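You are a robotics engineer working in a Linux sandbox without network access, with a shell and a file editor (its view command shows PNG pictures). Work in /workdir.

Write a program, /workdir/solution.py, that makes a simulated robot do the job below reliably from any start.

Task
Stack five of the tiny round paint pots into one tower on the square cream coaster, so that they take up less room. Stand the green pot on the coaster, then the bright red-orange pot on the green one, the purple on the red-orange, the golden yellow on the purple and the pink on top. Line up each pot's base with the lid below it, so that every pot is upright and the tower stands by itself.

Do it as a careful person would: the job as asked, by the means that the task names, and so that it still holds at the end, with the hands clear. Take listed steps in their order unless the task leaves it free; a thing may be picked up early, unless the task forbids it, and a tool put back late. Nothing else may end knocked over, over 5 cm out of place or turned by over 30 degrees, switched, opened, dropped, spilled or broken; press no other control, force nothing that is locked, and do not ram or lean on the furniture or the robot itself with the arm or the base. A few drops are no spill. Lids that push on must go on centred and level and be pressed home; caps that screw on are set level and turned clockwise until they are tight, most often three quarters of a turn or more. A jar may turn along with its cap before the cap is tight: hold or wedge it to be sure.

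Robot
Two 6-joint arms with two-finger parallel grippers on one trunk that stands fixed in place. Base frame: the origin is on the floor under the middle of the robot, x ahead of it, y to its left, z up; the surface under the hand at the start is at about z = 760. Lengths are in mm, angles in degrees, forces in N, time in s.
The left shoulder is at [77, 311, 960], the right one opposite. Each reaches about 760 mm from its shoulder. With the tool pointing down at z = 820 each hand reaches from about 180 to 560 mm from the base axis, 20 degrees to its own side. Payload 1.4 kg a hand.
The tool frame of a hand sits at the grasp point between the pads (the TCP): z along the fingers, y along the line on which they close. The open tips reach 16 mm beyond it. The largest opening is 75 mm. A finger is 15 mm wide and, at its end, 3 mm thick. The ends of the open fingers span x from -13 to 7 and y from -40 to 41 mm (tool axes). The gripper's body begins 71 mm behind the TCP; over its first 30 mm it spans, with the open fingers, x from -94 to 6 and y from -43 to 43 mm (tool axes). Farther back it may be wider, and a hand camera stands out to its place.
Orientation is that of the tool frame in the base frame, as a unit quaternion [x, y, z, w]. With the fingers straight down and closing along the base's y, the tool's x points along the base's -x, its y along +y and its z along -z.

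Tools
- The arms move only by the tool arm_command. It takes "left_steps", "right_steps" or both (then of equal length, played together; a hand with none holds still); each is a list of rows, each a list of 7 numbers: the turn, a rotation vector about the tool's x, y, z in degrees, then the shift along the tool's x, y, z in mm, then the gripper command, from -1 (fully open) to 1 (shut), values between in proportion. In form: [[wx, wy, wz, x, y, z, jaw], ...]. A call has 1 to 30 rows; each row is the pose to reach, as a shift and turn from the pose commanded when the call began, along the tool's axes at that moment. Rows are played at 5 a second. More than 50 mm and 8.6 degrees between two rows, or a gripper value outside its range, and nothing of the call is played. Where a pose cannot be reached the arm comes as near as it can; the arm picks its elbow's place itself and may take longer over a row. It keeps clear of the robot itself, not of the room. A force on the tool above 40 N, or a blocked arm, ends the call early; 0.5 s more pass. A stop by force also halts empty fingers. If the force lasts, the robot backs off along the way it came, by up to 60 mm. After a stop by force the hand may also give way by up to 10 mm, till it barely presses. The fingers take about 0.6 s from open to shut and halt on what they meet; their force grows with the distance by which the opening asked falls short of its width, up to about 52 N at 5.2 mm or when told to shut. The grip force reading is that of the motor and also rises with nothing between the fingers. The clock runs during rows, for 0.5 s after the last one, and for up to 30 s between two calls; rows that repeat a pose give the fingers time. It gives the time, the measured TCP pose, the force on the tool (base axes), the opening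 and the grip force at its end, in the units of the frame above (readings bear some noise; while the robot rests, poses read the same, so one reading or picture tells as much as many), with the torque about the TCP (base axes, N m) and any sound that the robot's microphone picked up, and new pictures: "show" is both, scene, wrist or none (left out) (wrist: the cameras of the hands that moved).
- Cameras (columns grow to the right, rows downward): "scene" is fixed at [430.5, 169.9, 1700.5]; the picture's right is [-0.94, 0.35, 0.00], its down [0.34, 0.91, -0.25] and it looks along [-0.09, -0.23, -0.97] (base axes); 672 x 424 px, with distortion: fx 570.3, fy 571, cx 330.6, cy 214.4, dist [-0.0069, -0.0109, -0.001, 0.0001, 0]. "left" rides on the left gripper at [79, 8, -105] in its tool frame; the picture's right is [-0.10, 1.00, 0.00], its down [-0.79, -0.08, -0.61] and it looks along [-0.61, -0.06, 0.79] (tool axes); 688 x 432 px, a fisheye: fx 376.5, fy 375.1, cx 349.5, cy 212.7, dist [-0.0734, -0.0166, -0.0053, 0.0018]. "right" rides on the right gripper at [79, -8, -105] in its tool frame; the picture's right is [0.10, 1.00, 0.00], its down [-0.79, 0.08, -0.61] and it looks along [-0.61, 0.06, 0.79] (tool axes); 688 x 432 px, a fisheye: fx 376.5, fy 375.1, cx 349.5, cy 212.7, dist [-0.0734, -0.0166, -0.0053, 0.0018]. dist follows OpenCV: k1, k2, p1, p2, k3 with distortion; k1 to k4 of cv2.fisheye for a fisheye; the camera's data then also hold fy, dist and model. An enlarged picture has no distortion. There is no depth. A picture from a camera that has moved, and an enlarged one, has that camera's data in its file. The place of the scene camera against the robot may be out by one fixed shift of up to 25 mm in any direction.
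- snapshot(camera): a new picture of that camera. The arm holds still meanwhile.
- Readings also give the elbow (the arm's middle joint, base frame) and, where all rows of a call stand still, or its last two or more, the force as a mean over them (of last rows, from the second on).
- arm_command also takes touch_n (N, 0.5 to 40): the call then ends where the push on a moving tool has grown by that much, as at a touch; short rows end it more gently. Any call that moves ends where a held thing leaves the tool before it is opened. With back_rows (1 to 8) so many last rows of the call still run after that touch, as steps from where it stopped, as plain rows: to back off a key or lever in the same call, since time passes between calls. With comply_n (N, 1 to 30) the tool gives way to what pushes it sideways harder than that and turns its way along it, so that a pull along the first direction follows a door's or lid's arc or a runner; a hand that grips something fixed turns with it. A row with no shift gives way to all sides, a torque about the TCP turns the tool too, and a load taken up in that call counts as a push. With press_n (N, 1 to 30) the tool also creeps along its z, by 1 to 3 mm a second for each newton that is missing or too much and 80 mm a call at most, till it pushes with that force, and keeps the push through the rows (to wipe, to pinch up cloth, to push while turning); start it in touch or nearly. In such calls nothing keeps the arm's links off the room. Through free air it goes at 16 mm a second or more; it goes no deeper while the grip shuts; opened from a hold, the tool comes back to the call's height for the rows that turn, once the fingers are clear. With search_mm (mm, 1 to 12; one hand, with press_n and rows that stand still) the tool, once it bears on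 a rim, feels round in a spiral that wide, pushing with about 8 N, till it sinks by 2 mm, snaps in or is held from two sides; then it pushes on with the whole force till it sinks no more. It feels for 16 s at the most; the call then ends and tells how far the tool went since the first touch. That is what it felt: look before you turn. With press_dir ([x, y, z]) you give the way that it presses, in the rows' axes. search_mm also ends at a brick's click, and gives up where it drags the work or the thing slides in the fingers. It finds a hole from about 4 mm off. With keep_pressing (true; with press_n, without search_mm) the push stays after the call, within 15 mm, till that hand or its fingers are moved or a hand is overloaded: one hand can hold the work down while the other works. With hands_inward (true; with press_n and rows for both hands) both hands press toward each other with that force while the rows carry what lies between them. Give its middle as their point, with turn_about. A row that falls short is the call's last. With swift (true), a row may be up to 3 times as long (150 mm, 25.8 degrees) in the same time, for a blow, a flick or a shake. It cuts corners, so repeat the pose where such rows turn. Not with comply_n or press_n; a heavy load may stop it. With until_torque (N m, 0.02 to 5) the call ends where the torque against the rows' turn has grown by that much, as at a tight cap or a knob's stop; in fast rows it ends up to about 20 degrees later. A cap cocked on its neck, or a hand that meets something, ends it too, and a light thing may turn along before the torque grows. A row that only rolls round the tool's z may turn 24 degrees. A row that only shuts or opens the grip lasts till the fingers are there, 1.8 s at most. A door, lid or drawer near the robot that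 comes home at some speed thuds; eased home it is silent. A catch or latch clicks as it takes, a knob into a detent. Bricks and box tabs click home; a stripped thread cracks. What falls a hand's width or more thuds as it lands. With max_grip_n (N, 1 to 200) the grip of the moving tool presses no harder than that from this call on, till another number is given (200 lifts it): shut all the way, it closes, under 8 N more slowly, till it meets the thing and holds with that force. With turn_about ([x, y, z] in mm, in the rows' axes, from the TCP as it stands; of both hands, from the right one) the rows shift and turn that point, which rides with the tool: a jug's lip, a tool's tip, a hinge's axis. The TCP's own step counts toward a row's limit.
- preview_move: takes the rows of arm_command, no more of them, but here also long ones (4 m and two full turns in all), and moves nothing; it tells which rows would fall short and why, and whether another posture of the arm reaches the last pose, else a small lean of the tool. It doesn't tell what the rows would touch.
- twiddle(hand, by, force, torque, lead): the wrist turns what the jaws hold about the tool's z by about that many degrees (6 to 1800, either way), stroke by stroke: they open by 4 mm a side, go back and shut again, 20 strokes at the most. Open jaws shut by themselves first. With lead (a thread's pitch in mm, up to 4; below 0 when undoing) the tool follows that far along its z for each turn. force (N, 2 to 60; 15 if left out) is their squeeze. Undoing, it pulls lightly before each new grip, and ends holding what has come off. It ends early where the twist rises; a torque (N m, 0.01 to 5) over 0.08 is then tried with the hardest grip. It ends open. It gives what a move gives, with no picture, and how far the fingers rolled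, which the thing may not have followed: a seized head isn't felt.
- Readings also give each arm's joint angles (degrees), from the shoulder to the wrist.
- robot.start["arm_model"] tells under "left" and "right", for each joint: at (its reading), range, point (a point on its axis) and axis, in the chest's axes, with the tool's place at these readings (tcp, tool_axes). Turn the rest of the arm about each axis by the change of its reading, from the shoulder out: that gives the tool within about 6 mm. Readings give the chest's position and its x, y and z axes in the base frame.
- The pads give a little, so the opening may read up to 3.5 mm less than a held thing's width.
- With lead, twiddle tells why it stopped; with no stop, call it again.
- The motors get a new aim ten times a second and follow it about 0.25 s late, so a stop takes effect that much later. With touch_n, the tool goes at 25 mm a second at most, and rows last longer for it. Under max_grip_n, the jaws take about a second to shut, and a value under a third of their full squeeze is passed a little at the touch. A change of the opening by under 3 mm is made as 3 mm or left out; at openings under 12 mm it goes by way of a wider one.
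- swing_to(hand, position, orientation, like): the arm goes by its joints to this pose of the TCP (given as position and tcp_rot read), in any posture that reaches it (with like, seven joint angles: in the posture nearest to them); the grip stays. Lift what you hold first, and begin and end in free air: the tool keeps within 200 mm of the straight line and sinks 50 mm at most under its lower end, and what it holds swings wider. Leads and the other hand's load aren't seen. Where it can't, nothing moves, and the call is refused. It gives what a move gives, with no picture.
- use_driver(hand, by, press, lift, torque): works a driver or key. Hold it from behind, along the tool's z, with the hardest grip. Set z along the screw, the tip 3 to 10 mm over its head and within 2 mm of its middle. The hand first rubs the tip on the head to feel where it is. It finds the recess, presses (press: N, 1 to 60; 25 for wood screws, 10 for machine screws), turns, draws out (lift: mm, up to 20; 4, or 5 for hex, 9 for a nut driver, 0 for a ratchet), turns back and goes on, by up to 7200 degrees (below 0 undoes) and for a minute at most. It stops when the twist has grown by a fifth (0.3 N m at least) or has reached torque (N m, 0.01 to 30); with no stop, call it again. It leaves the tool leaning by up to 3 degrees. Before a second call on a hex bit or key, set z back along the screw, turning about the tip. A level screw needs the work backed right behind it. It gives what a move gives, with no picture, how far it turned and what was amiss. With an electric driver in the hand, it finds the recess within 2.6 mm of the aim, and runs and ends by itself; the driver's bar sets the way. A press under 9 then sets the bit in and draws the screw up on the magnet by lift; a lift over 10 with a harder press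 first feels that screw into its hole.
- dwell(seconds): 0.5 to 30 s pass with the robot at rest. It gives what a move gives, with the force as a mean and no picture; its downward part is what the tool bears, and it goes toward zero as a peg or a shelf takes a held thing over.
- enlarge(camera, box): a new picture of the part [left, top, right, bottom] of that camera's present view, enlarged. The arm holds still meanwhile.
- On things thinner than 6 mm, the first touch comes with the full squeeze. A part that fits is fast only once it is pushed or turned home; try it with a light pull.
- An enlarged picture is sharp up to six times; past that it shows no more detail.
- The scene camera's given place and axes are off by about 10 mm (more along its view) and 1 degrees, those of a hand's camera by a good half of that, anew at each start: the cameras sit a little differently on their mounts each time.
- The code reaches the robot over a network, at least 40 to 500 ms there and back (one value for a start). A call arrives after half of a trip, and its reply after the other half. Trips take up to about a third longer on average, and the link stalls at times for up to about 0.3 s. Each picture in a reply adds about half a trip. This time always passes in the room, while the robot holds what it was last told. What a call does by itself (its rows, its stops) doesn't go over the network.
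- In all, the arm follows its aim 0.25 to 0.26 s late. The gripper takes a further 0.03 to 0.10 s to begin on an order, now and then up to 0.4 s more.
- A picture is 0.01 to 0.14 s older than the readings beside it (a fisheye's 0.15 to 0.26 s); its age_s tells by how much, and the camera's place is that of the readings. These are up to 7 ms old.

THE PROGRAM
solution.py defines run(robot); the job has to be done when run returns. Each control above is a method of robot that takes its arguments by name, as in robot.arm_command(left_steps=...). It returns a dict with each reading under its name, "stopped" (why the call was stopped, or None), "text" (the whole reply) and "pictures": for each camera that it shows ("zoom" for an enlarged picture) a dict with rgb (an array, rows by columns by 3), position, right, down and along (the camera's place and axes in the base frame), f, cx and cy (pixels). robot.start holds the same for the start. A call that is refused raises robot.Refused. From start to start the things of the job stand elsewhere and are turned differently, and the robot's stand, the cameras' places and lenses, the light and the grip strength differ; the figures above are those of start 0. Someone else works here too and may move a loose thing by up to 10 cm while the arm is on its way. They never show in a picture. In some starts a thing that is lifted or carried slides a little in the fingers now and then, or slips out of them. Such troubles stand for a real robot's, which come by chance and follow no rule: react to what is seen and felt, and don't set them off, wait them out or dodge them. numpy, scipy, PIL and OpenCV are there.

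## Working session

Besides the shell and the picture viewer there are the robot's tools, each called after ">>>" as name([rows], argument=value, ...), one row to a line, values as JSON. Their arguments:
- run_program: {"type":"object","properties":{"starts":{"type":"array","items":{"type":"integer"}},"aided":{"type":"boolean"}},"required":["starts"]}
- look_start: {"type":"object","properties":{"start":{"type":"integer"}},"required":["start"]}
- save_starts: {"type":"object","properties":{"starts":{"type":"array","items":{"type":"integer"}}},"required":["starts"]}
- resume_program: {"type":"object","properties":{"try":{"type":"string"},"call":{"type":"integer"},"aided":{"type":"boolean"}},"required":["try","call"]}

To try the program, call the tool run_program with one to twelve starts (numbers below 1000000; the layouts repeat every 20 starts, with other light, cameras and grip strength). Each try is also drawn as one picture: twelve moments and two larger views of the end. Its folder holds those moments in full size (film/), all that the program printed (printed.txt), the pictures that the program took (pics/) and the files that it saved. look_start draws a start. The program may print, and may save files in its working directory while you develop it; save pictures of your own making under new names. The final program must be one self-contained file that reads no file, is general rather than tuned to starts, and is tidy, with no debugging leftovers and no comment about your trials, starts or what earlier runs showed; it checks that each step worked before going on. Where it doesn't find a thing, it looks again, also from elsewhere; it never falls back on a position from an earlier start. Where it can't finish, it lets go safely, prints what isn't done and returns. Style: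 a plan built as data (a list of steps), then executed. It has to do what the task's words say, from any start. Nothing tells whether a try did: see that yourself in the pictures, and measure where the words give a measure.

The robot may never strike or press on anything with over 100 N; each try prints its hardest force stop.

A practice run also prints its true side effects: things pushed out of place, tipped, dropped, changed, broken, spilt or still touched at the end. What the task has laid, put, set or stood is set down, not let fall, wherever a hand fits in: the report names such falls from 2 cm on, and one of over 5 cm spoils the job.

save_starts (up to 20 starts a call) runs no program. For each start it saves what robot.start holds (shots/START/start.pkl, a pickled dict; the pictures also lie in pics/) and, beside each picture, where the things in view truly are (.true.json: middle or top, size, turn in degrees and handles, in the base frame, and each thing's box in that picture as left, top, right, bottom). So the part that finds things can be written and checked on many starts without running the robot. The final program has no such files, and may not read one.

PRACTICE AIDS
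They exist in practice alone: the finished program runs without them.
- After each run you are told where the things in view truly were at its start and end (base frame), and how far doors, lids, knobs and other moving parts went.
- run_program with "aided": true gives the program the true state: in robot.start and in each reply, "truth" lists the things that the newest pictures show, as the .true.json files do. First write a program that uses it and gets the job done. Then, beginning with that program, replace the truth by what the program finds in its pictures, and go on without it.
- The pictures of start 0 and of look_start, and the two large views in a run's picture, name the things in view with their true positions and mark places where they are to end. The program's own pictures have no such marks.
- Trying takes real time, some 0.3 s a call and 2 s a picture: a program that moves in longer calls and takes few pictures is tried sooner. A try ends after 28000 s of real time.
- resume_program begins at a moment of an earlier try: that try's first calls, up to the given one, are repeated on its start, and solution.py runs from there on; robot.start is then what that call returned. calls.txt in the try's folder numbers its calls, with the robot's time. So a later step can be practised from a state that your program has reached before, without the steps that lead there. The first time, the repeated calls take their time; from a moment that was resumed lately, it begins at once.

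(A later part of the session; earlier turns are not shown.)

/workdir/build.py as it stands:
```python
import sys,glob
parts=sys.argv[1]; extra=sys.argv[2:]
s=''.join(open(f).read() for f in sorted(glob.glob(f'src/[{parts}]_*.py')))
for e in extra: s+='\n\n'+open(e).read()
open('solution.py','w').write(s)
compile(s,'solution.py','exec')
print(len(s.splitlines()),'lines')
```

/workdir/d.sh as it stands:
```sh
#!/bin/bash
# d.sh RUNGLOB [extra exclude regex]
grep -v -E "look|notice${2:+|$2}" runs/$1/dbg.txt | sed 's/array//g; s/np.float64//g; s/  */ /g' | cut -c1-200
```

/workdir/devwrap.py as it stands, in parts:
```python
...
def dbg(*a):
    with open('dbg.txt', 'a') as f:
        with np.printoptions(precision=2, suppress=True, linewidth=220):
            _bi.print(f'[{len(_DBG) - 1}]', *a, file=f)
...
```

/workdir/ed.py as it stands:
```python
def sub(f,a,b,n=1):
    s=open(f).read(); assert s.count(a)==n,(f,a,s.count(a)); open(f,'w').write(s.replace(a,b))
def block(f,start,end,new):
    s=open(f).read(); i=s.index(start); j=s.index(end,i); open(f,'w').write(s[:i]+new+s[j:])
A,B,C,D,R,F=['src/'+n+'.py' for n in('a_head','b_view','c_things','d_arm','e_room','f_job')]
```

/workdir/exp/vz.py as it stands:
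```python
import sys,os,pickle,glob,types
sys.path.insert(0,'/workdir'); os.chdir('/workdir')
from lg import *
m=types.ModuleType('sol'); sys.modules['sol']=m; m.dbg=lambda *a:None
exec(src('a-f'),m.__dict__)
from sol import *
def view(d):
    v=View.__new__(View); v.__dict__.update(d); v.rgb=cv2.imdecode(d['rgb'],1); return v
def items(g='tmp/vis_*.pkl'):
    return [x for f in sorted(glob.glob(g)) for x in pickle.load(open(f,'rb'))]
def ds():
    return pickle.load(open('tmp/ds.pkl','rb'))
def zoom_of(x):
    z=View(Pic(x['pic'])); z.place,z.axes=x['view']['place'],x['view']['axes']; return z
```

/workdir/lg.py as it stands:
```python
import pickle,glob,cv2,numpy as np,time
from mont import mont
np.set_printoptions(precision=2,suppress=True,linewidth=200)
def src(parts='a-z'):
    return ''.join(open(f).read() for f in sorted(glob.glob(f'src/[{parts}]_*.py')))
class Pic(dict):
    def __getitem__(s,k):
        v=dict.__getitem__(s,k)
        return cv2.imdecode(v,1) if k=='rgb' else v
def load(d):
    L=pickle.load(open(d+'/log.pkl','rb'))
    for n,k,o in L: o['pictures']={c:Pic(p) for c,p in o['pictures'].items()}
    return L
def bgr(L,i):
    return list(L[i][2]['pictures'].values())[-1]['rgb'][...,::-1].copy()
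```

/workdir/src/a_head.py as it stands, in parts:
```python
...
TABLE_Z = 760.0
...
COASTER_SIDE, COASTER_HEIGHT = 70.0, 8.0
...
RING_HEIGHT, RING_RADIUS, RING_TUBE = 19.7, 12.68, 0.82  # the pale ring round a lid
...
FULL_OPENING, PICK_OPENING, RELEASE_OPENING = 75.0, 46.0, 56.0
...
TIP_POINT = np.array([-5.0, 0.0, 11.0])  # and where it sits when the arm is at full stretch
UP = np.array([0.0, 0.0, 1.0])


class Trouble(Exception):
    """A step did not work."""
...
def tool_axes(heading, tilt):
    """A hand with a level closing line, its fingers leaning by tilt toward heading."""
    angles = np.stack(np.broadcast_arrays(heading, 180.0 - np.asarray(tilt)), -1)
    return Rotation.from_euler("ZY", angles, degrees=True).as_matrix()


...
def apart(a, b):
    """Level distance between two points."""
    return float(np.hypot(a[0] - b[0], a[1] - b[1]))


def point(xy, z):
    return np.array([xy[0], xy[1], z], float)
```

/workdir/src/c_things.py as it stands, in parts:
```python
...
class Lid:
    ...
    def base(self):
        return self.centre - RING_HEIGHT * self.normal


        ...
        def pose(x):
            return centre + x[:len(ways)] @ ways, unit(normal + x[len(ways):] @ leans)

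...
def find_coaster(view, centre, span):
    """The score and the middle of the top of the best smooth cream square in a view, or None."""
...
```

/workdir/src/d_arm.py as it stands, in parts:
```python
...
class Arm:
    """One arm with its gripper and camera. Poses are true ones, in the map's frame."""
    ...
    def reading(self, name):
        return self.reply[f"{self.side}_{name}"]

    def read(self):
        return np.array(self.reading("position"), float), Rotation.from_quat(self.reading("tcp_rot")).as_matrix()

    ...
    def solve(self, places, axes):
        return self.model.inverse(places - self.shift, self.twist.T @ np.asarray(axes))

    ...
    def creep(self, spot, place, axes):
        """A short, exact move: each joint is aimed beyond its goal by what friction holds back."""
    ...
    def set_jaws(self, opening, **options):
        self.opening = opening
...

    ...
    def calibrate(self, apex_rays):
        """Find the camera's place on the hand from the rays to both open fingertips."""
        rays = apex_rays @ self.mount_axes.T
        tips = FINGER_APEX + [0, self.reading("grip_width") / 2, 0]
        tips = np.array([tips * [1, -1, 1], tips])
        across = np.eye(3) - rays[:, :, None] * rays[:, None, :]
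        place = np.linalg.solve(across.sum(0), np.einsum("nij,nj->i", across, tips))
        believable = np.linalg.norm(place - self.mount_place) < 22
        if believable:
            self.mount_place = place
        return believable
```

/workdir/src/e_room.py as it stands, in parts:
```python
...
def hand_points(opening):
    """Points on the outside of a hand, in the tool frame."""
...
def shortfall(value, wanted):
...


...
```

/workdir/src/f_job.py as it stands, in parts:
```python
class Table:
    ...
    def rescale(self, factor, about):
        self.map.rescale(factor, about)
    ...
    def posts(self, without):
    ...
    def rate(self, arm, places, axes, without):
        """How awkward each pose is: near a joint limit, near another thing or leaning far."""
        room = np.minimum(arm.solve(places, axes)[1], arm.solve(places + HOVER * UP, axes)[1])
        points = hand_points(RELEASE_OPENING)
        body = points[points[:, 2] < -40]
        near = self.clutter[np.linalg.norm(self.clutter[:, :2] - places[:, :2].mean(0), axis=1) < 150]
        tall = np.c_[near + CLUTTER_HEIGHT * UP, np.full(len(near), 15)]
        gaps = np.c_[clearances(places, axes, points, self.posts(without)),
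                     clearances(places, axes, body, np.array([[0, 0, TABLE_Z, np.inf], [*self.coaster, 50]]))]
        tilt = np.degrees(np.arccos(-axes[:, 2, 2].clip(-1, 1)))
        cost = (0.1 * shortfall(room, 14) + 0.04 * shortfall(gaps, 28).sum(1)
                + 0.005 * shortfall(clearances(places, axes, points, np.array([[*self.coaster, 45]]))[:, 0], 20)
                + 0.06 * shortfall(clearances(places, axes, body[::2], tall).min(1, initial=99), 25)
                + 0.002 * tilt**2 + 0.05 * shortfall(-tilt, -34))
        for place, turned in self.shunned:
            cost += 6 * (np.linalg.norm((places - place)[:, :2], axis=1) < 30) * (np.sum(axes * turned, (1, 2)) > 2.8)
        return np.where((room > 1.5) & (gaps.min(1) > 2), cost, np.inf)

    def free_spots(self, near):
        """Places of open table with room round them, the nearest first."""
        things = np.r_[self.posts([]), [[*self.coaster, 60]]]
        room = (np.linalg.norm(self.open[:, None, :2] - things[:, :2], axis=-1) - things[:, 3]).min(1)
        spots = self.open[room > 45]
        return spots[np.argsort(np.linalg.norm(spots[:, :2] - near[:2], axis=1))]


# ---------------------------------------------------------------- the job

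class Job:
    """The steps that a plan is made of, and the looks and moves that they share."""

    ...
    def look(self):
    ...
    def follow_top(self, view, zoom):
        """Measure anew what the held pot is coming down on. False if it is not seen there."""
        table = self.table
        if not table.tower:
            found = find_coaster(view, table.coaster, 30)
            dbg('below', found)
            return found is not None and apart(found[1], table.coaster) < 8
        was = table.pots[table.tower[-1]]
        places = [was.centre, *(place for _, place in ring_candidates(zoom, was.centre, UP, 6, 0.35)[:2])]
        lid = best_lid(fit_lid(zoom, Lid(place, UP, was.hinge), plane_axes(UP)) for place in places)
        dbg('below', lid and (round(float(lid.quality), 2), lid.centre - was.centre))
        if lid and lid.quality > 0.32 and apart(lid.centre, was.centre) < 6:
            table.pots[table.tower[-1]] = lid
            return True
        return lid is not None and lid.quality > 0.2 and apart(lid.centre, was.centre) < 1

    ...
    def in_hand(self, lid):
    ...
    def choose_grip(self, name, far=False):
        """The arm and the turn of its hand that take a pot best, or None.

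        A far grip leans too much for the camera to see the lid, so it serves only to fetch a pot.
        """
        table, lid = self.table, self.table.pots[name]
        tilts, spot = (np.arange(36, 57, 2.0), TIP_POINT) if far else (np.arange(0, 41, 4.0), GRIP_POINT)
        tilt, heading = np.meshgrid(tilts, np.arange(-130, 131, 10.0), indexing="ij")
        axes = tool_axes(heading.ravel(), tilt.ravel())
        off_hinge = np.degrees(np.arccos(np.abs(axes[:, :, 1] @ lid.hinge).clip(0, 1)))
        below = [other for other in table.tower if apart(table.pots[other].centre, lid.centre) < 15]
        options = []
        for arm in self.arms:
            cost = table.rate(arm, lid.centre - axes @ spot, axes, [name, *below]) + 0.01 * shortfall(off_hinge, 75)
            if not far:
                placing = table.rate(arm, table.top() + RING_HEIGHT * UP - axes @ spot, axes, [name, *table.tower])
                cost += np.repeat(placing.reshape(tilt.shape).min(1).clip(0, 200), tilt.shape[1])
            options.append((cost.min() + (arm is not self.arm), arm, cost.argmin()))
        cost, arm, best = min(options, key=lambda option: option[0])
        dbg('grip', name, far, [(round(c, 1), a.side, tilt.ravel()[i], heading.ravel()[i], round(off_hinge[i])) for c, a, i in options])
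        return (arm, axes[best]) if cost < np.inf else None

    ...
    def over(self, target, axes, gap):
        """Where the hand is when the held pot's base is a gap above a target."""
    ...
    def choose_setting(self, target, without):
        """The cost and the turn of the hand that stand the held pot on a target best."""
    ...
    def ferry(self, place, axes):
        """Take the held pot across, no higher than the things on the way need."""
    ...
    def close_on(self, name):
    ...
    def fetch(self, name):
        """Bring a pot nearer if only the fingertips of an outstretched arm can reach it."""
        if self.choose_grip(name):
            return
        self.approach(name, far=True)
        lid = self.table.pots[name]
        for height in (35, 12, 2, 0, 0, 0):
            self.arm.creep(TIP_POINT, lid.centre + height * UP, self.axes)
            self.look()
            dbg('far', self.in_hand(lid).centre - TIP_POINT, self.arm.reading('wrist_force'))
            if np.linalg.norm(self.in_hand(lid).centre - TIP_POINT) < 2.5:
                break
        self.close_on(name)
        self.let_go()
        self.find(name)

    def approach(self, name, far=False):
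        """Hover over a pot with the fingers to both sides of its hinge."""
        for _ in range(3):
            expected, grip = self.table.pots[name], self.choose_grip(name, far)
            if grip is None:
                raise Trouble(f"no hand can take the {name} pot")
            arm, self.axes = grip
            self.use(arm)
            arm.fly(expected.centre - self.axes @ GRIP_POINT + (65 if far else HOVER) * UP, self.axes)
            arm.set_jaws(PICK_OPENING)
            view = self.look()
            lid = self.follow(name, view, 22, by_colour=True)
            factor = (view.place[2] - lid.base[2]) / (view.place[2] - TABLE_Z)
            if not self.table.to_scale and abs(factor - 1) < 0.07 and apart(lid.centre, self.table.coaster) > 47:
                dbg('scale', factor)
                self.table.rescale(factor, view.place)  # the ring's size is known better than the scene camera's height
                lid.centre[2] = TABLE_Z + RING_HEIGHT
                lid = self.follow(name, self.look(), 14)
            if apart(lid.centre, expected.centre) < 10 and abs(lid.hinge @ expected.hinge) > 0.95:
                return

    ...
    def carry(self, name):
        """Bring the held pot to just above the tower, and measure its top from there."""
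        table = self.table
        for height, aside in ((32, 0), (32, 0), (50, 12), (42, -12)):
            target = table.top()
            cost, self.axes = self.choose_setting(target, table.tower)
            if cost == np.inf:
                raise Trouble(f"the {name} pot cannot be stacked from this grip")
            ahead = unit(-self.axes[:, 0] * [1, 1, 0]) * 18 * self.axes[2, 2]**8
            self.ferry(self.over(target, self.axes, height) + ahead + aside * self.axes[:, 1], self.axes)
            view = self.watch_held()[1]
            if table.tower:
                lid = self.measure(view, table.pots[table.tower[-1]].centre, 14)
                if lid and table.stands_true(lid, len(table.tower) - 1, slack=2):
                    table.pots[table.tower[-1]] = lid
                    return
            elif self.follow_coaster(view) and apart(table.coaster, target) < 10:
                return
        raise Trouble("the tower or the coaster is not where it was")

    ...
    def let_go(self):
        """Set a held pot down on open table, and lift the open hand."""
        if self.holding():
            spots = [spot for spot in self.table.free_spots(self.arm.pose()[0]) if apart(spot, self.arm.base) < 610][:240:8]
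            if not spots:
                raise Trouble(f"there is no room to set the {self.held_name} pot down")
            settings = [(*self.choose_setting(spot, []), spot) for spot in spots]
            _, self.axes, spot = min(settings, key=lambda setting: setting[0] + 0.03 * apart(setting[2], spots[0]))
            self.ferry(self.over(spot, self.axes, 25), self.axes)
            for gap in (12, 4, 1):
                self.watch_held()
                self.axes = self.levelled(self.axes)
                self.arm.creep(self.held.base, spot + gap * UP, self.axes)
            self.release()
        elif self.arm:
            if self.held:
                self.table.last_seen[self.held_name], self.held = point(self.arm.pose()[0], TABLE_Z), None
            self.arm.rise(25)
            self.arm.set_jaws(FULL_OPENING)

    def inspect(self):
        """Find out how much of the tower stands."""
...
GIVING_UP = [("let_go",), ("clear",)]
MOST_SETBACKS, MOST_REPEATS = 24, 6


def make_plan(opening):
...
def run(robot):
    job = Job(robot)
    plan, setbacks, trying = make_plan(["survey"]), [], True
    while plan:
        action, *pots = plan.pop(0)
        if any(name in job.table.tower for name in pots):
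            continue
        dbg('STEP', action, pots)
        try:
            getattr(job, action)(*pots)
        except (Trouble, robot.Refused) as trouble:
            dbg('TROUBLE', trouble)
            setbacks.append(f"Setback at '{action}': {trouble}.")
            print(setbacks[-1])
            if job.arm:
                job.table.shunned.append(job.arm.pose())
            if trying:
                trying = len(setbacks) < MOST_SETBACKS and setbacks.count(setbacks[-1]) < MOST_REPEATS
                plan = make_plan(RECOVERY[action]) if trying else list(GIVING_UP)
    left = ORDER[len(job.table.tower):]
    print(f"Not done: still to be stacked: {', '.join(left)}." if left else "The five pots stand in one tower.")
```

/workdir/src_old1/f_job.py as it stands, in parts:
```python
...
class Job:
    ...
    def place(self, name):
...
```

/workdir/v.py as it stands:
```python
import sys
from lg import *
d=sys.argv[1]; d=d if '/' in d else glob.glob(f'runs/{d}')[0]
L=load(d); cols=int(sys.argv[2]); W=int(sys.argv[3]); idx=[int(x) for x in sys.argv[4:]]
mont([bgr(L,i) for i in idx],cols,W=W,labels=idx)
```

```bash
cd /workdir && grep "setting" runs/021_start24/dbg.txt | grep "\[269\]" | sort | uniq -c | head; cat > exp/f1.py <<'E'
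from vz import *
st,aim,jaw=pickle.load(open('tmp/resume.pkl','rb'))
class R: start=st
a=Arm(R,'left')
np.set_printoptions(precision=1,suppress=True,linewidth=200)
print(np.degrees(a.model.limits))
pts=hand_points(RELEASE_OPENING); body=pts[pts[:,2]<-40]
for tilt in (44,48,52,54,56):
    A=tool_axes(-20,tilt)
    print(tilt,'body clearance',(body@A.T)[:,2].min()+19.7-(A@TIP_POINT)[2],'all',(pts@A.T)[:,2].min()+19.7-(A@TIP_POINT)[2])
    for xy in ((500,200),(550,150),(600,100),(620,50),(650,50),(710,5)):
        h=np.arange(-90,60,10.); AA=tool_axes(h,tilt)
        print('  ',xy,a.solve(point(xy,779.7)-AA@TIP_POINT,AA)[1])
L=load('runs/021_start24')
for i in (253,259,268,269):
    print(i,L[i][0],[ (t['name'],t['centre']) for t in L[i][2].get('truth',[]) if 'orange' in t['name']], L[i][2].get('left_position'),L[i][2].get('left_grip_width'))
E
cd exp && python3 f1.py; cd ..; python3 v.py 021_start24 3 500 249 253 259 262 265 268
```

```text
    240 [269] setting inf -180.0
[[-148.  -88.   18.  -88.    2. -118.]
 [ 173.  118.  175.   88.  178.  118.]]
44 body clearance 30.154925081329534 all 8.462058923257775
   (500, 200) [28.9 42.9 47.7 52.2 57.9 53.5 50.4 48.8 48.5 49.6 52.  55.8 54.6 49.5 46. ]
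   (550, 150) [36.8 46.3 50.  55.2 61.6 69.  66.9 65.7 66.  67.8 65.9 58.9 52.9 48.3 45.2]
   (600, 100) [-1.  27.1 46.2 56.  62.7 66.8 67.9 68.3 67.9 66.7 62.3 55.4 45.4 25.5 -1. ]
   (620, 50) [-1.  -1.  23.2 39.5 48.3 53.  55.2 55.4 53.5 49.4 41.9 26.6  3.9 -1.  -1. ]
   (650, 50) [-1.  -1.  -1.  13.  26.9 35.7 40.3 41.1 38.  30.9 19.4 -1.  -1.  -1.  -1. ]
   (710, 5) [-1. -1. -1. -1. -1. -1. -1. -1. -1. -1. -1. -1. -1. -1. -1.]
48 body clearance 19.436972100738217 all 8.179753887954375
   (500, 200) [26.9 40.9 43.7 48.6 54.7 49.9 46.6 44.9 44.6 45.7 48.3 52.4 51.2 45.6 41.9]
   (550, 150) [35.7 42.3 46.3 51.9 59.  65.4 62.6 61.3 61.7 63.5 63.7 56.  49.5 44.4 41.2]
   (600, 100) [ 0.5 32.8 48.6 54.8 62.2 68.  69.  69.4 69.  67.9 61.7 54.4 48.2 31.  -1. ]
   (620, 50) [-1.   8.2 32.4 47.3 54.6 59.2 61.5 61.7 59.8 55.7 48.9 35.9 13.6 -1.  -1. ]
   (650, 50) [-1.  -1.   2.3 24.5 38.4 46.  49.  49.5 47.5 42.6 30.7 13.2 -1.  -1.  -1. ]
   (710, 5) [-1. -1. -1. -1. -1. -1. -1. -1. -1. -1. -1. -1. -1. -1. -1.]
52 body clearance 8.720300565632687 all 7.953574333697763
   (500, 200) [24.7 36.7 39.7 44.9 51.7 46.6 43.2 41.3 41.  42.2 44.9 49.3 47.8 41.8 37.8]
   (550, 150) [34.5 38.2 42.5 48.7 56.5 61.6 58.7 57.4 57.7 59.7 61.6 53.2 46.  40.5 37.1]
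   (600, 100) [ 4.9 38.1 45.1 52.  60.  68.6 69.6 69.5 69.5 68.4 59.5 51.5 44.8 36.2  1. ]
   (620, 50) [-1.  16.2 40.8 52.8 60.1 62.4 63.3 63.4 62.7 61.  54.4 44.1 21.5 -1.  -1. ]
   (650, 50) [-1.  -1.  14.  34.5 46.8 52.5 55.4 55.9 54.  49.4 40.8 23.3 -1.  -1.  -1. ]
   (710, 5) [-1. -1. -1. -1. -1. -1. -1. -1. -1. -1. -1. -1. -1. -1. -1.]
54 body clearance 3.3787683407223335 all 3.3787683407223335
   (500, 200) [23.5 34.7 37.7 43.1 50.3 45.1 41.6 39.7 39.3 40.6 43.4 47.8 46.2 39.8 35.7]
   (550, 150) [33.8 36.2 40.7 47.2 55.2 59.9 56.9 55.6 55.9 57.9 60.6 51.8 44.3 38.6 35.1]
   (600, 100) [ 6.4 38.1 43.4 50.6 58.9 68.2 66.6 65.5 66.8 67.6 58.4 50.  43.  37.8  2.8]
   (620, 50) [-1.  19.8 44.2 54.  61.  62.8 63.7 63.7 63.  61.4 55.5 46.6 25.1 -1.  -1. ]
   (650, 50) [-1.  -1.  18.6 39.1 49.7 55.3 58.2 58.5 56.8 52.3 44.7 27.8 -1.  -1.  -1. ]
   (710, 5) [-1.  -1.  -1.  -1.  -1.  -1.   3.3  3.8 -1.  -1.  -1.  -1.  -1.  -1.  -1. ]
56 body clearance -1.9428789775041748 all -1.9428789775041748
   (500, 200) [22.1 32.6 35.7 41.4 49.  43.7 40.1 38.2 37.8 39.1 41.9 46.5 44.5 37.9 33.6]
   (550, 150) [32.1 34.2 38.8 45.6 54.  58.3 53.6 51.5 52.  55.2 59.5 50.4 42.6 36.7 33. ]
   (600, 100) [ 7.7 36.1 41.8 49.2 57.9 66.4 62.6 61.4 62.8 66.8 57.3 48.6 41.3 35.8  4.3]
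   (620, 50) [-1.  23.1 44.8 52.8 61.2 63.  63.8 63.9 63.2 61.6 54.4 46.2 28.5 -1.  -1. ]
   (650, 50) [-1.  -1.  22.9 43.4 52.4 57.6 58.7 58.9 58.1 54.9 47.5 32.   5.1 -1.  -1. ]
   (710, 5) [-1.  -1.  -1.  -1.  -1.   3.8 10.8 11.2  5.1 -1.  -1.  -1.  -1.  -1.  -1. ]
253 snapshot [('orange paint pot', [709.0, 0.0, 769.0]), ('orange paint pot lid', [710.0, -1.0, 779.0])] None None
259 snapshot [('orange paint pot', [709.0, 0.0, 769.0]), ('orange paint pot lid', [710.0, -1.0, 779.0])] None None
268 snapshot [('orange paint pot', [709.0, 0.0, 769.0]), ('orange paint pot lid', [710.0, -1.0, 779.0])] None None
269 arm_command [('orange paint pot', [709.0, 0.0, 770.0]), ('orange paint pot lid', [710.0, -1.0, 780.0])] [703.0, 5.3, 774.6] 24.8
```

```bash
cd /workdir && python3 - <<'E'
import re,glob,numpy as np
np.set_printoptions(precision=2,suppress=True,linewidth=200)
T=''.join(open(f).read() for f in sorted(glob.glob('runs/02[0]_*/dbg.txt')))
T2=''.join(open(f).read() for f in sorted(glob.glob('runs/01[89]_*/dbg.txt')))
def P(n,v): v=np.sort(np.array(v,float)); print(n,len(v),v[:8],np.median(v),v[-3:])
P('below coaster',re.findall(r'below \((0\.\d{4,}),',T+T2)); print((T+T2).count('below None'))
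P('below lid',re.findall(r'below \((0\.\d{1,2}),',T))
P('coaster',re.findall(r'\] coaster \((0\.\d+),',T+T2)); print((T+T2).count('coaster None'))
P('coasters best',[max(map(float,re.findall(r'\((0\.\d+), array',l))) for l in re.findall(r'coasters.*',T+T2)])
P('held',re.findall(r'held \(array.*\), [\d.]+, (0\.\d+)\)',T))
P('measure',re.findall(r'measure .*\), (0\.\d+), ',T)); print(len(re.findall(r'measure \S+ None\n',T)))
P('look',re.findall(r'look (\d+)',T+T2)); print((T+T2).count('look None'))
P('width',re.findall(r'held .*\) ([\d.]+)\n',T+T2))
print([len(re.findall("': ",l)) for l in re.findall(r'\] pots .*',T+T2)])
print(re.findall(r"measure (\w\S+) \(.*, (None)\)",T+T2))
E
for d in runs/020_*; do grep -E "coasters" $d/dbg.txt | sed 's/array//g; s/  */ /g; s/, 768\.//g; s/[][()]//g' | cut -c1-220; done
```

```text
below coaster 74 [0.15 0.15 0.16 0.16 0.16 0.16 0.16 0.16] 0.18969998723025105 [0.3  0.3  0.38]
4
below lid 146 [0.32 0.34 0.35 0.36 0.36 0.37 0.37 0.38] 0.535 [0.65 0.65 0.66]
coaster 43 [0.24 0.27 0.33 0.33 0.34 0.34 0.35 0.35] 0.45635249337831607 [0.58 0.63 0.64]
0
coasters best 26 [0.51 0.55 0.59 0.59 0.59 0.6  0.6  0.61] 0.63 [0.68 0.68 0.69]
held 353 [0.57 0.58 0.59 0.59 0.59 0.59 0.59 0.6 ] 0.8 [0.93 0.93 0.94]
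measure 283 [0.5  0.61 0.62 0.63 0.63 0.63 0.64 0.65] 0.83 [0.94 0.94 0.95]
1
look 1654 [259. 271. 275. 277. 277. 281. 286. 287.] 415.0 [479. 480. 486.]
0
width 933 [24.1 24.1 24.1 24.1 24.1 24.1 24.1 24.1] 24.5 [27.8 27.8 27.8]
[5, 5, 5, 5, 5, 5, 5, 5, 5, 5, 5, 5, 5, 5, 3, 5, 5, 5, 5, 5, 3, 5, 5, 5, 5, 5]
[('None', 'None'), ('None', 'None'), ('None', 'None'), ('None', 'None'), ('None', 'None'), ('None', 'None'), ('None', 'None')]
40 coasters 0.66, 485., -14., 0.68, 484., -14., 0.6, 484., -14., 0.68, 484., -14., 0.62, 484., -14., 0.62, 484., -15., 0.65, 484., -14., 0.51, 484., -14.
40 coasters 0.64, 468., -41., 0.61, 467., -41., 0.55, 467., -41., 0.61, 467., -41., 0.6, 467., -41., 0.63, 467., -41., 0.62, 468., -41., 0.29,  663., -230.
40 coasters 0.67, 399., -51., 0.32,  692., -206., 0.66, 398., -51., 0.62, 398., -51., 0.6, 398., -51., 0.65, 398., -51., 0.49, 399., -51., 0.18,  682., -183.
40 coasters 0.63,  384., -133., 0.39,  384., -133., 0.27,  622., -263., 0.48,  384., -133., 0.59,  384., -134., 0.6,  384., -133., 0.3,  609., -256., 0.22, 818., 6.
38 coasters 0.6, 391., -91., 0.55, 391., -90., 0.59, 391., -90., 0.59, 391., -90., 0.53, 391., -91., 0.57, 391., -91., 0.29,  585., -286., 0.21, 789., -33.
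40 coasters 0.64, 519., -39., 0.58, 518., -39., 0.27,  633., -274., 0.61, 518., -39., 0.62, 518., -40., 0.63, 518., -39., 0.57, 518., -39., 0.52, 519., -39.
41 coasters 0.55, 509., -36., 0.56, 509., -36., 0.43, 509., -36., 0.58, 509., -36., 0.57, 509., -36., 0.59, 509., -37., 0.51, 509., -36., 0.45, 509., -36.
39 coasters 0.59,  352., -108., 0.61,  353., -108., 0.57,  353., -109., 0.58,  354., -108., 0.51,  354., -109., 0.59,  354., -109., 0.27,  595., -292., 0.23, 792., -31.
41 coasters 0.58, 531., 23., 0.62, 531., 23., 0.25,  619., -273., 0.38, 531., 23., 0.61, 531., 22., 0.6, 531., 22., 0.61, 531., 23., 0.52, 531., 23.
39 coasters 0.63, 442., -46., 0.63, 442., -46., 0.59, 442., -46., 0.6, 442., -46., 0.53, 442., -47., 0.62, 442., -47., 0.37, 442., -46., 0.22, 790., 1.
```

```bash
cd /workdir && python3 - <<'E'
from ed import *
sub(D,"self.mount_place) < 22","self.mount_place) < 35")
sub(A,'UP = np.array([0.0, 0.0, 1.0])\n','UP = np.array([0.0, 0.0, 1.0])\nBLOCKED = 1e4  # the cost of a pose that is out of reach or has no room\n')
sub(F,"        return np.where((room > 1.5) & (gaps.min(1) > 2), cost, np.inf)\n","        return cost + BLOCKED * (2 * (room < 1.5) + (gaps.min(1) < 2))\n")
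sub(F,"if cost < np.inf else None","if cost < BLOCKED else None")
sub(F,"            if cost == np.inf:\n","            if cost >= BLOCKED:\n")
sub(F,"""        \"\"\"Measure anew what the held pot is coming down on. False if it is not seen there.\"\"\"
        table = self.table
        if not table.tower:
            found = find_coaster(view, table.coaster, 30)
            dbg('below', found)
            return found is not None and apart(found[1], table.coaster) < 8
""","""        \"\"\"Measure anew what the held pot is coming down on. False if it is no longer there.\"\"\"
        table = self.table
        if not table.tower:
            found = find_coaster(view, table.coaster, 90)  # in its place, it is mostly hidden by the hand
            dbg('below', found)
            return found is None or found[0] < 0.25 or apart(found[1], table.coaster) < 8
""")
sub(F,"""            factor = (view.place[2] - lid.base[2]) / (view.place[2] - TABLE_Z)
            if not self.table.to_scale and abs(factor - 1) < 0.07 and apart(lid.centre, self.table.coaster) > 47:
                dbg('scale', factor)
                self.table.rescale(factor, view.place)  # the ring's size is known better than the scene camera's height
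                lid.centre[2] = TABLE_Z + RING_HEIGHT
""","""            raised = COASTER_HEIGHT * (apart(lid.centre, self.table.coaster) < 42)
            factor = (view.place[2] - lid.base[2] + raised) / (view.place[2] - TABLE_Z)
            if not self.table.to_scale and abs(factor - 1) < 0.08:
                dbg('scale', factor)
                self.table.rescale(factor, view.place)  # the ring's size is known better than the scene camera's height
                lid.centre[2] = TABLE_Z + raised + RING_HEIGHT
""")
sub(F,"""        for height in (35, 12, 2, 0, 0, 0):
            self.arm.creep(TIP_POINT, lid.centre + height * UP, self.axes)
            self.look()
            dbg('far', self.in_hand(lid).centre - TIP_POINT, self.arm.reading('wrist_force'))
            if np.linalg.norm(self.in_hand(lid).centre - TIP_POINT) < 2.5:
                break
        self.close_on(name)
""","""        for attempt, height in enumerate([35, 12, 2] + [0] * 9):
            self.arm.creep(TIP_POINT, lid.centre + height * UP, self.axes)
            self.look()
            dbg('far', self.in_hand(lid).centre - TIP_POINT, self.arm.reading('wrist_force'))
            if np.linalg.norm(self.in_hand(lid).centre - TIP_POINT) < 2 + 0.3 * attempt:
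                break
        else:
            raise Trouble(f"the fingertips do not get round the {name} pot")
        self.close_on(name)
""")
block(F,"            spots = [spot for spot in self.table.free_spots","            self.ferry(self.over(spot","""            spots = self.table.free_spots(self.arm.pose()[0], self.arm.base)[:240:8]
            settings = [(*self.choose_setting(spot + 4 * UP, []), spot) for spot in spots]
            _, self.axes, spot = min(settings, key=lambda setting: setting[0] + 0.03 * apart(setting[2], spots[0]))
""")
block(F,"    def free_spots(self, near):","\n\n\n# ------","""    def free_spots(self, near, shoulder):
        \"\"\"Places of open table: first those with room round them and in easy reach, the nearest first.\"\"\"
        things = np.r_[self.posts([]), [[*self.coaster, 60]]]
        room = (np.linalg.norm(self.open[:, None, :2] - things[:, :2], axis=-1) - things[:, 3]).min(1)
        way, reach = (np.linalg.norm(self.open[:, :2] - place[:2], axis=1) for place in (near, shoulder))
        return self.open[np.argsort(way + BLOCKED * ((room < 45) + (reach > 610)))]""")
E
sed -n '/def free_spots/,/^class Job/p' src/f_job.py; sed -n '/def let_go/,/def inspect/p' src/f_job.py
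```

```text
    def free_spots(self, near, shoulder):
        """Places of open table: first those with room round them and in easy reach, the nearest first."""
        things = np.r_[self.posts([]), [[*self.coaster, 60]]]
        room = (np.linalg.norm(self.open[:, None, :2] - things[:, :2], axis=-1) - things[:, 3]).min(1)
        way, reach = (np.linalg.norm(self.open[:, :2] - place[:2], axis=1) for place in (near, shoulder))
        return self.open[np.argsort(way + BLOCKED * ((room < 45) + (reach > 610)))]


# ---------------------------------------------------------------- the job

class Job:
    def let_go(self):
        """Set a held pot down on open table, and lift the open hand."""
        if self.holding():
            spots = self.table.free_spots(self.arm.pose()[0], self.arm.base)[:240:8]
            settings = [(*self.choose_setting(spot + 4 * UP, []), spot) for spot in spots]
            _, self.axes, spot = min(settings, key=lambda setting: setting[0] + 0.03 * apart(setting[2], spots[0]))
            self.ferry(self.over(spot, self.axes, 25), self.axes)
            for gap in (12, 4, 1):
                self.watch_held()
                self.axes = self.levelled(self.axes)
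                self.arm.creep(self.held.base, spot + gap * UP, self.axes)
            self.release()
        elif self.arm:
            if self.held:
                self.table.last_seen[self.held_name], self.held = point(self.arm.pose()[0], TABLE_Z), None
            self.arm.rise(25)
            self.arm.set_jaws(FULL_OPENING)

    def inspect(self):
```

```bash
cd /workdir && python3 - <<'E'
from ed import *
block(F,"    def free_spots(self, near, shoulder):","\n\n\n# ------","""    def free_spots(self, near, shoulder):
        \"\"\"Places of open table with room round them and in easy reach, the nearest first.\"\"\"
        things = np.r_[self.posts([]), [[*self.coaster, 60]]]
        room = (np.linalg.norm(self.open[:, None, :2] - things[:, :2], axis=-1) - things[:, 3]).min(1)
        faults = shortfall(room, 45) + shortfall(-np.linalg.norm(self.open[:, :2] - shoulder[:2], axis=1), -610)
        spots = self.open[faults == faults.min()]
        return spots[np.argsort(np.linalg.norm(spots[:, :2] - near[:2], axis=1))]""")
sub(F,"except (Trouble, robot.Refused) as trouble:","except (Trouble, robot.Refused, *FAILED_FITS) as trouble:")
sub(F,"MOST_SETBACKS, MOST_REPEATS = 24, 6\n","MOST_SETBACKS, MOST_REPEATS = 24, 6\nFAILED_FITS = (ValueError, cv2.error)  # what the solvers raise when a picture gives them too little\n")
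sub(F,"            dbg('TROUBLE', trouble)\n","            dbg('TROUBLE', trouble, '' if isinstance(trouble, Trouble) else _tb.format_exc())\n")
E
python3 mkresume.py 015_start24 196
```

```text
1378 lines
```

>>> resume_program(try="015_start24", call=196, aided=true)

```text
start 24: the program ran to its end; ended at 885 s after 385 calls; force stops 0; side effects: none; picture: runs/022_start24/film.png
truly, at the start (base frame, mm): green paint pot middle [431.0, 134.0, 769.0], turned 135.0 degrees; square clay coaster middle [479.0, 4.0, 764.0], turned -106.0 degrees; orange paint pot middle [622.0, -28.0, 769.0], turned 135.0 degrees; purple paint pot middle [516.0, 120.0, 769.0], turned 135.0 degrees; yellow paint pot middle [403.0, 49.0, 769.0], turned 135.0 degrees; pink paint pot middle [566.0, -85.0, 769.0], turned 135.0 degrees; green paint pot lid middle [432.0, 134.0, 779.0], turned to -0.0 degrees (shut 0.0, open 150.0); tea light carton lid middle [418.0, -293.0, 829.0], turned to -0.0 degrees (shut 0.0, open 170.0); yellow paint pot lid middle [403.0, 49.0, 779.0], turned to -0.0 degrees (shut 0.0, open 150.0); tea light carton middle [417.0, -292.0, 794.0], turned 125.0 degrees; lid middle [477.0, -325.0, 868.0], turned 135.0 degrees; purple paint pot lid middle [517.0, 120.0, 779.0], turned to -0.0 degrees (shut 0.0, open 150.0); oil bottle middle [477.0, -325.0, 816.0], turned 135.0 degrees; pink paint pot lid middle [566.0, -85.0, 779.0], turned to -0.0 degrees (shut 0.0, open 150.0); toffee bag middle [560.0, -285.0, 785.0], turned 120.0 degrees; sticky note pad middle [643.0, -220.0, 784.0], turned 130.0 degrees
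truly, at the end (base frame, mm): green paint pot middle [479.0, 3.0, 777.0], turned -124.0 degrees; square clay coaster middle [479.0, 4.0, 764.0], turned -106.0 degrees; orange paint pot middle [478.0, 4.0, 797.0], turned 113.0 degrees; purple paint pot middle [479.0, 3.0, 817.0], turned 119.0 degrees; yellow paint pot middle [477.0, 4.0, 837.0], turned 137.0 degrees; pink paint pot middle [476.0, 4.0, 857.0], turned 140.0 degrees; damp clay cup middle [276.0, -565.0, 789.0], turned 135.0 degrees; ware board middle [262.0, -573.0, 764.0], turned 135.0 degrees; damp clay bowl middle [309.0, -639.0, 785.0], turned 135.0 degrees; wooden potter's rib middle [105.0, -572.0, 762.0], turned 155.0 degrees; wire loop tool middle [198.0, -662.0, 765.0], turned 139.0 degrees; rubber stamp middle [120.0, -679.0, 799.0], turned 149.0 degrees; dial middle [28.0, -636.0, 808.0], turned to 0.0 degrees (shut 0.0, open 355.0); kitchen timer middle [28.0, -636.0, 777.0], turned -165.0 degrees; brown paint pot lid middle [471.0, -612.0, 779.0], turned to -0.0 degrees (shut 0.0, open 150.0); ware card middle [194.0, -767.0, 760.0], turned 126.0 degrees
truly, parts that move: green paint pot lid turns from 0 (shut) to 150 (open) degrees: -0 at the start, -0 to -0 on the way, -0 at the end; tea light carton lid turns from 0 (shut) to 170 (open) degrees: -0 at the start, -0 to -0 on the way, -0 at the end; yellow paint pot lid turns from 0 (shut) to 150 (open) degrees: -0 at the start, -0 to -0 on the way, -0 at the end; purple paint pot lid turns from 0 (shut) to 150 (open) degrees: -0 at the start, -0 to -0 on the way, -0 at the end; pink paint pot lid turns from 0 (shut) to 150 (open) degrees: -0 at the start, -0 to -0 on the way, -0 at the end; orange paint pot lid turns from 0 (shut)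 to 150 (open) degrees: -0 at the start, -0 to -0 on the way, -0 at the end; dial turns from 0 (shut) to 355 (open) degrees: 0 at the start, 0 to 0 on the way, 0 at the end; brown paint pot lid turns from 0 (shut) to 150 (open) degrees: -0 at the start, -0 to -0 on the way, -0 at the end
The five pots stand in one tower.
```

```bash
cd /workdir && ./d.sh 022_start24 "setting" | sed -n '5,30p'; ./d.sh 022_start24 "setting" | sed -n "/STEP find \['red/,/STEP carry \['red/p"
```

```text
[44] pots {'green': (([486.56, -1.21]), 0.79), 'yellow': (([409.06, 52.79]), 0.73), 'pink': (([566.13, -74.42]), 0.66)} [482. 10. 768.]
[44] STEP inspect []
[47] coaster (0.24192296004182895, ([484., 10., 768.])) [482. 10. 768.]
[48] measure pink None
[49] measure yellow None
[50] measure purple None
[51] measure red-orange None
[52] measure green None
[55] coaster (0.21239040346707072, ([483., 11., 768.])) [484. 10. 768.]
[56] measure pink None
[57] measure yellow None
[58] measure purple None
[59] measure red-orange None
[60] measure green (([483.6 , 7.57, 778.29]), ([ 0.6 , -3.43, -9.41]), 0.47, 'green')
[63] coaster (0.25326060215241025, ([483., 11., 768.])) [483. 11. 768.]
[64] measure pink None
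[65] measure yellow None
[66] measure purple None
[67] measure red-orange None
[68] measure green (([488.92, 2.44, 777.76]), ([ 5.92, -8.56, -9.94]), 0.51, 'green')
[68] tower []
[68] STEP find ['green']
[68] STEP fetch ['green']
[68] grip green False [((4.9), 'left', (0.0), (70.0), 71), ((3.2), 'right', (12.0), (60.0), 81)]
[68] STEP approach ['green']
[68] grip green False [((4.9), 'left', (0.0), (70.0), 71), ((3.2), 'right', (12.0), (60.0), 81)]
[114] STEP find ['red-orange']
[118] measure red-orange None
[119] measure red-orange None
[140] measure red-orange (([714.28, 12.69, 779.13]), ([ 0.04, 1.1 , -0.57]), 0.44, 'red-orange')
[140] STEP fetch ['red-orange']
[140] grip red-orange False [((20024.1), 'left', (12.0), (-50.0), 82), ((20022.9), 'right', (0.0), (-40.0), 88)]
[140] grip red-orange True [((63.7), 'left', (54.0), (-20.0), 68), ((10123.5), 'right', (56.0), (20.0), 28)]
[148] measure red-orange (([713.73, 12.78, 779.75]), ([-0.55, 0.08, 0.61]), 0.75, 'red-orange')
[151] far [33.39 -1.49 20.77] [-0.2, 0.2, 1.3]
[154] far [ 5.5 -0.26 5.23] [0.3, 0.3, -0.3]
[157] far [ 0.94 0.25 -1.29] [4.8, -2.5, -1.7]
[162] held None 24.4
[166] held None 24.4
[170] held None 24.4
[177] measure red-orange (([613.65, 27.4 , 780.65]), ([0.46, 0.23, 0.95]), 0.79, 'red-orange')
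[177] STEP approach ['red-orange']
[177] grip red-orange False [((6.2), 'left', (36.0), (-40.0), 67), ((28.7), 'right', (40.0), (60.0), 33)]
[182] measure red-orange (([613.91, 27.02, 779.82]), ([ 0.26, -0.38, -0.83]), 0.79, 'red-orange')
[182] STEP grip ['red-orange']
[187] measure None (([614.04, 26.82, 779.58]), ([ 0.13, -0.2 , -0.25]), 0.71, 'red-orange')
[191] measure None (([614. , 26.84, 779.52]), ([-0.04, 0.02, -0.06]), 0.67, 'red-orange')
[191] descend [ 0.6 -0.16 0.64]
[195] held (([-0.15, -0.24, 7.41]), ([-0.59, -0. , -0.81]), 0.2, 0.64) 24.4
[195] STEP carry ['red-orange']
```

```bash
cd /workdir/exp && cat s1.py; python3 s1.py '02[0]_*' | cut -c1-200 | head -60
```

```text
from vz import *
for d in sorted(glob.glob('runs/'+sys.argv[1])):
    V=pickle.load(open(d+'/vis.pkl','rb')); last=None; out=[]
    for x in V:
        if x['kind']=='held':
            if not x['result']: out.append(f"{x['i']}:unseen"); continue
            p,A=x['pose']; c=(x['result']['centre']-p)@A; n=x['result']['normal']@A
            if last and last[0]==x['name'] and x['i']-last[3]<9 and (np.linalg.norm(c-last[1])>0.8 or np.degrees(np.arccos(min(1,n@last[2])))>2.5): out.append(f"{x['i']}:{x['name']} {(c-last[1]).round(1)} {np.degrees(np.arccos(min(1,n@last[2]))):.0f}deg")
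            last=(x['name'],c,n,x['i'])
    print(d,*out,sep='; ')
runs/020_start50
runs/020_start51
runs/020_start52; 235:yellow [1.3 0.  0.9] 1deg
runs/020_start53
runs/020_start54
runs/020_start55; 82:green [1.4 0.  4.1] 1deg; 264:pink [-2.5 -0.8  1.2] 3deg
runs/020_start56
runs/020_start57
runs/020_start58
runs/020_start59
```

```bash
cd /workdir && cat > inject.py <<'E'


# ---- dev fault injection
_dropped = set()
_ferry, _check = Job.ferry, Job.check
def ferry(s, place, axes):
    name = s.held_name
    if name in DROP and name not in _dropped:
        _dropped.add(name)
        travel = s.arm.travel
        def broken(poses, pace=30):
            k = max(1, int(len(poses) * DROP[name]))
            travel(poses[:k], pace)
            dbg('DROP', name, s.arm.pose()[0])
            s.arm.set_jaws(34); s.arm.set_jaws(0)
            travel(poses[k:], pace)
        s.arm.travel = broken
        try: return _ferry(s, place, axes)
        finally: del s.arm.travel
    return _ferry(s, place, axes)
def check(s, name):
    _check(s, name)
    if name not in DROP:
        before = list(s.table.tower); s.inspect(); dbg('INSPECT', before == s.table.tower)
Job.ferry, Job.check = ferry, check
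DROP = {'green': 0.1, 'purple': 0.5, 'pink': 0.35}
E
python3 build.py a-f devwrap.py inject.py
```

```text
1406 lines
```

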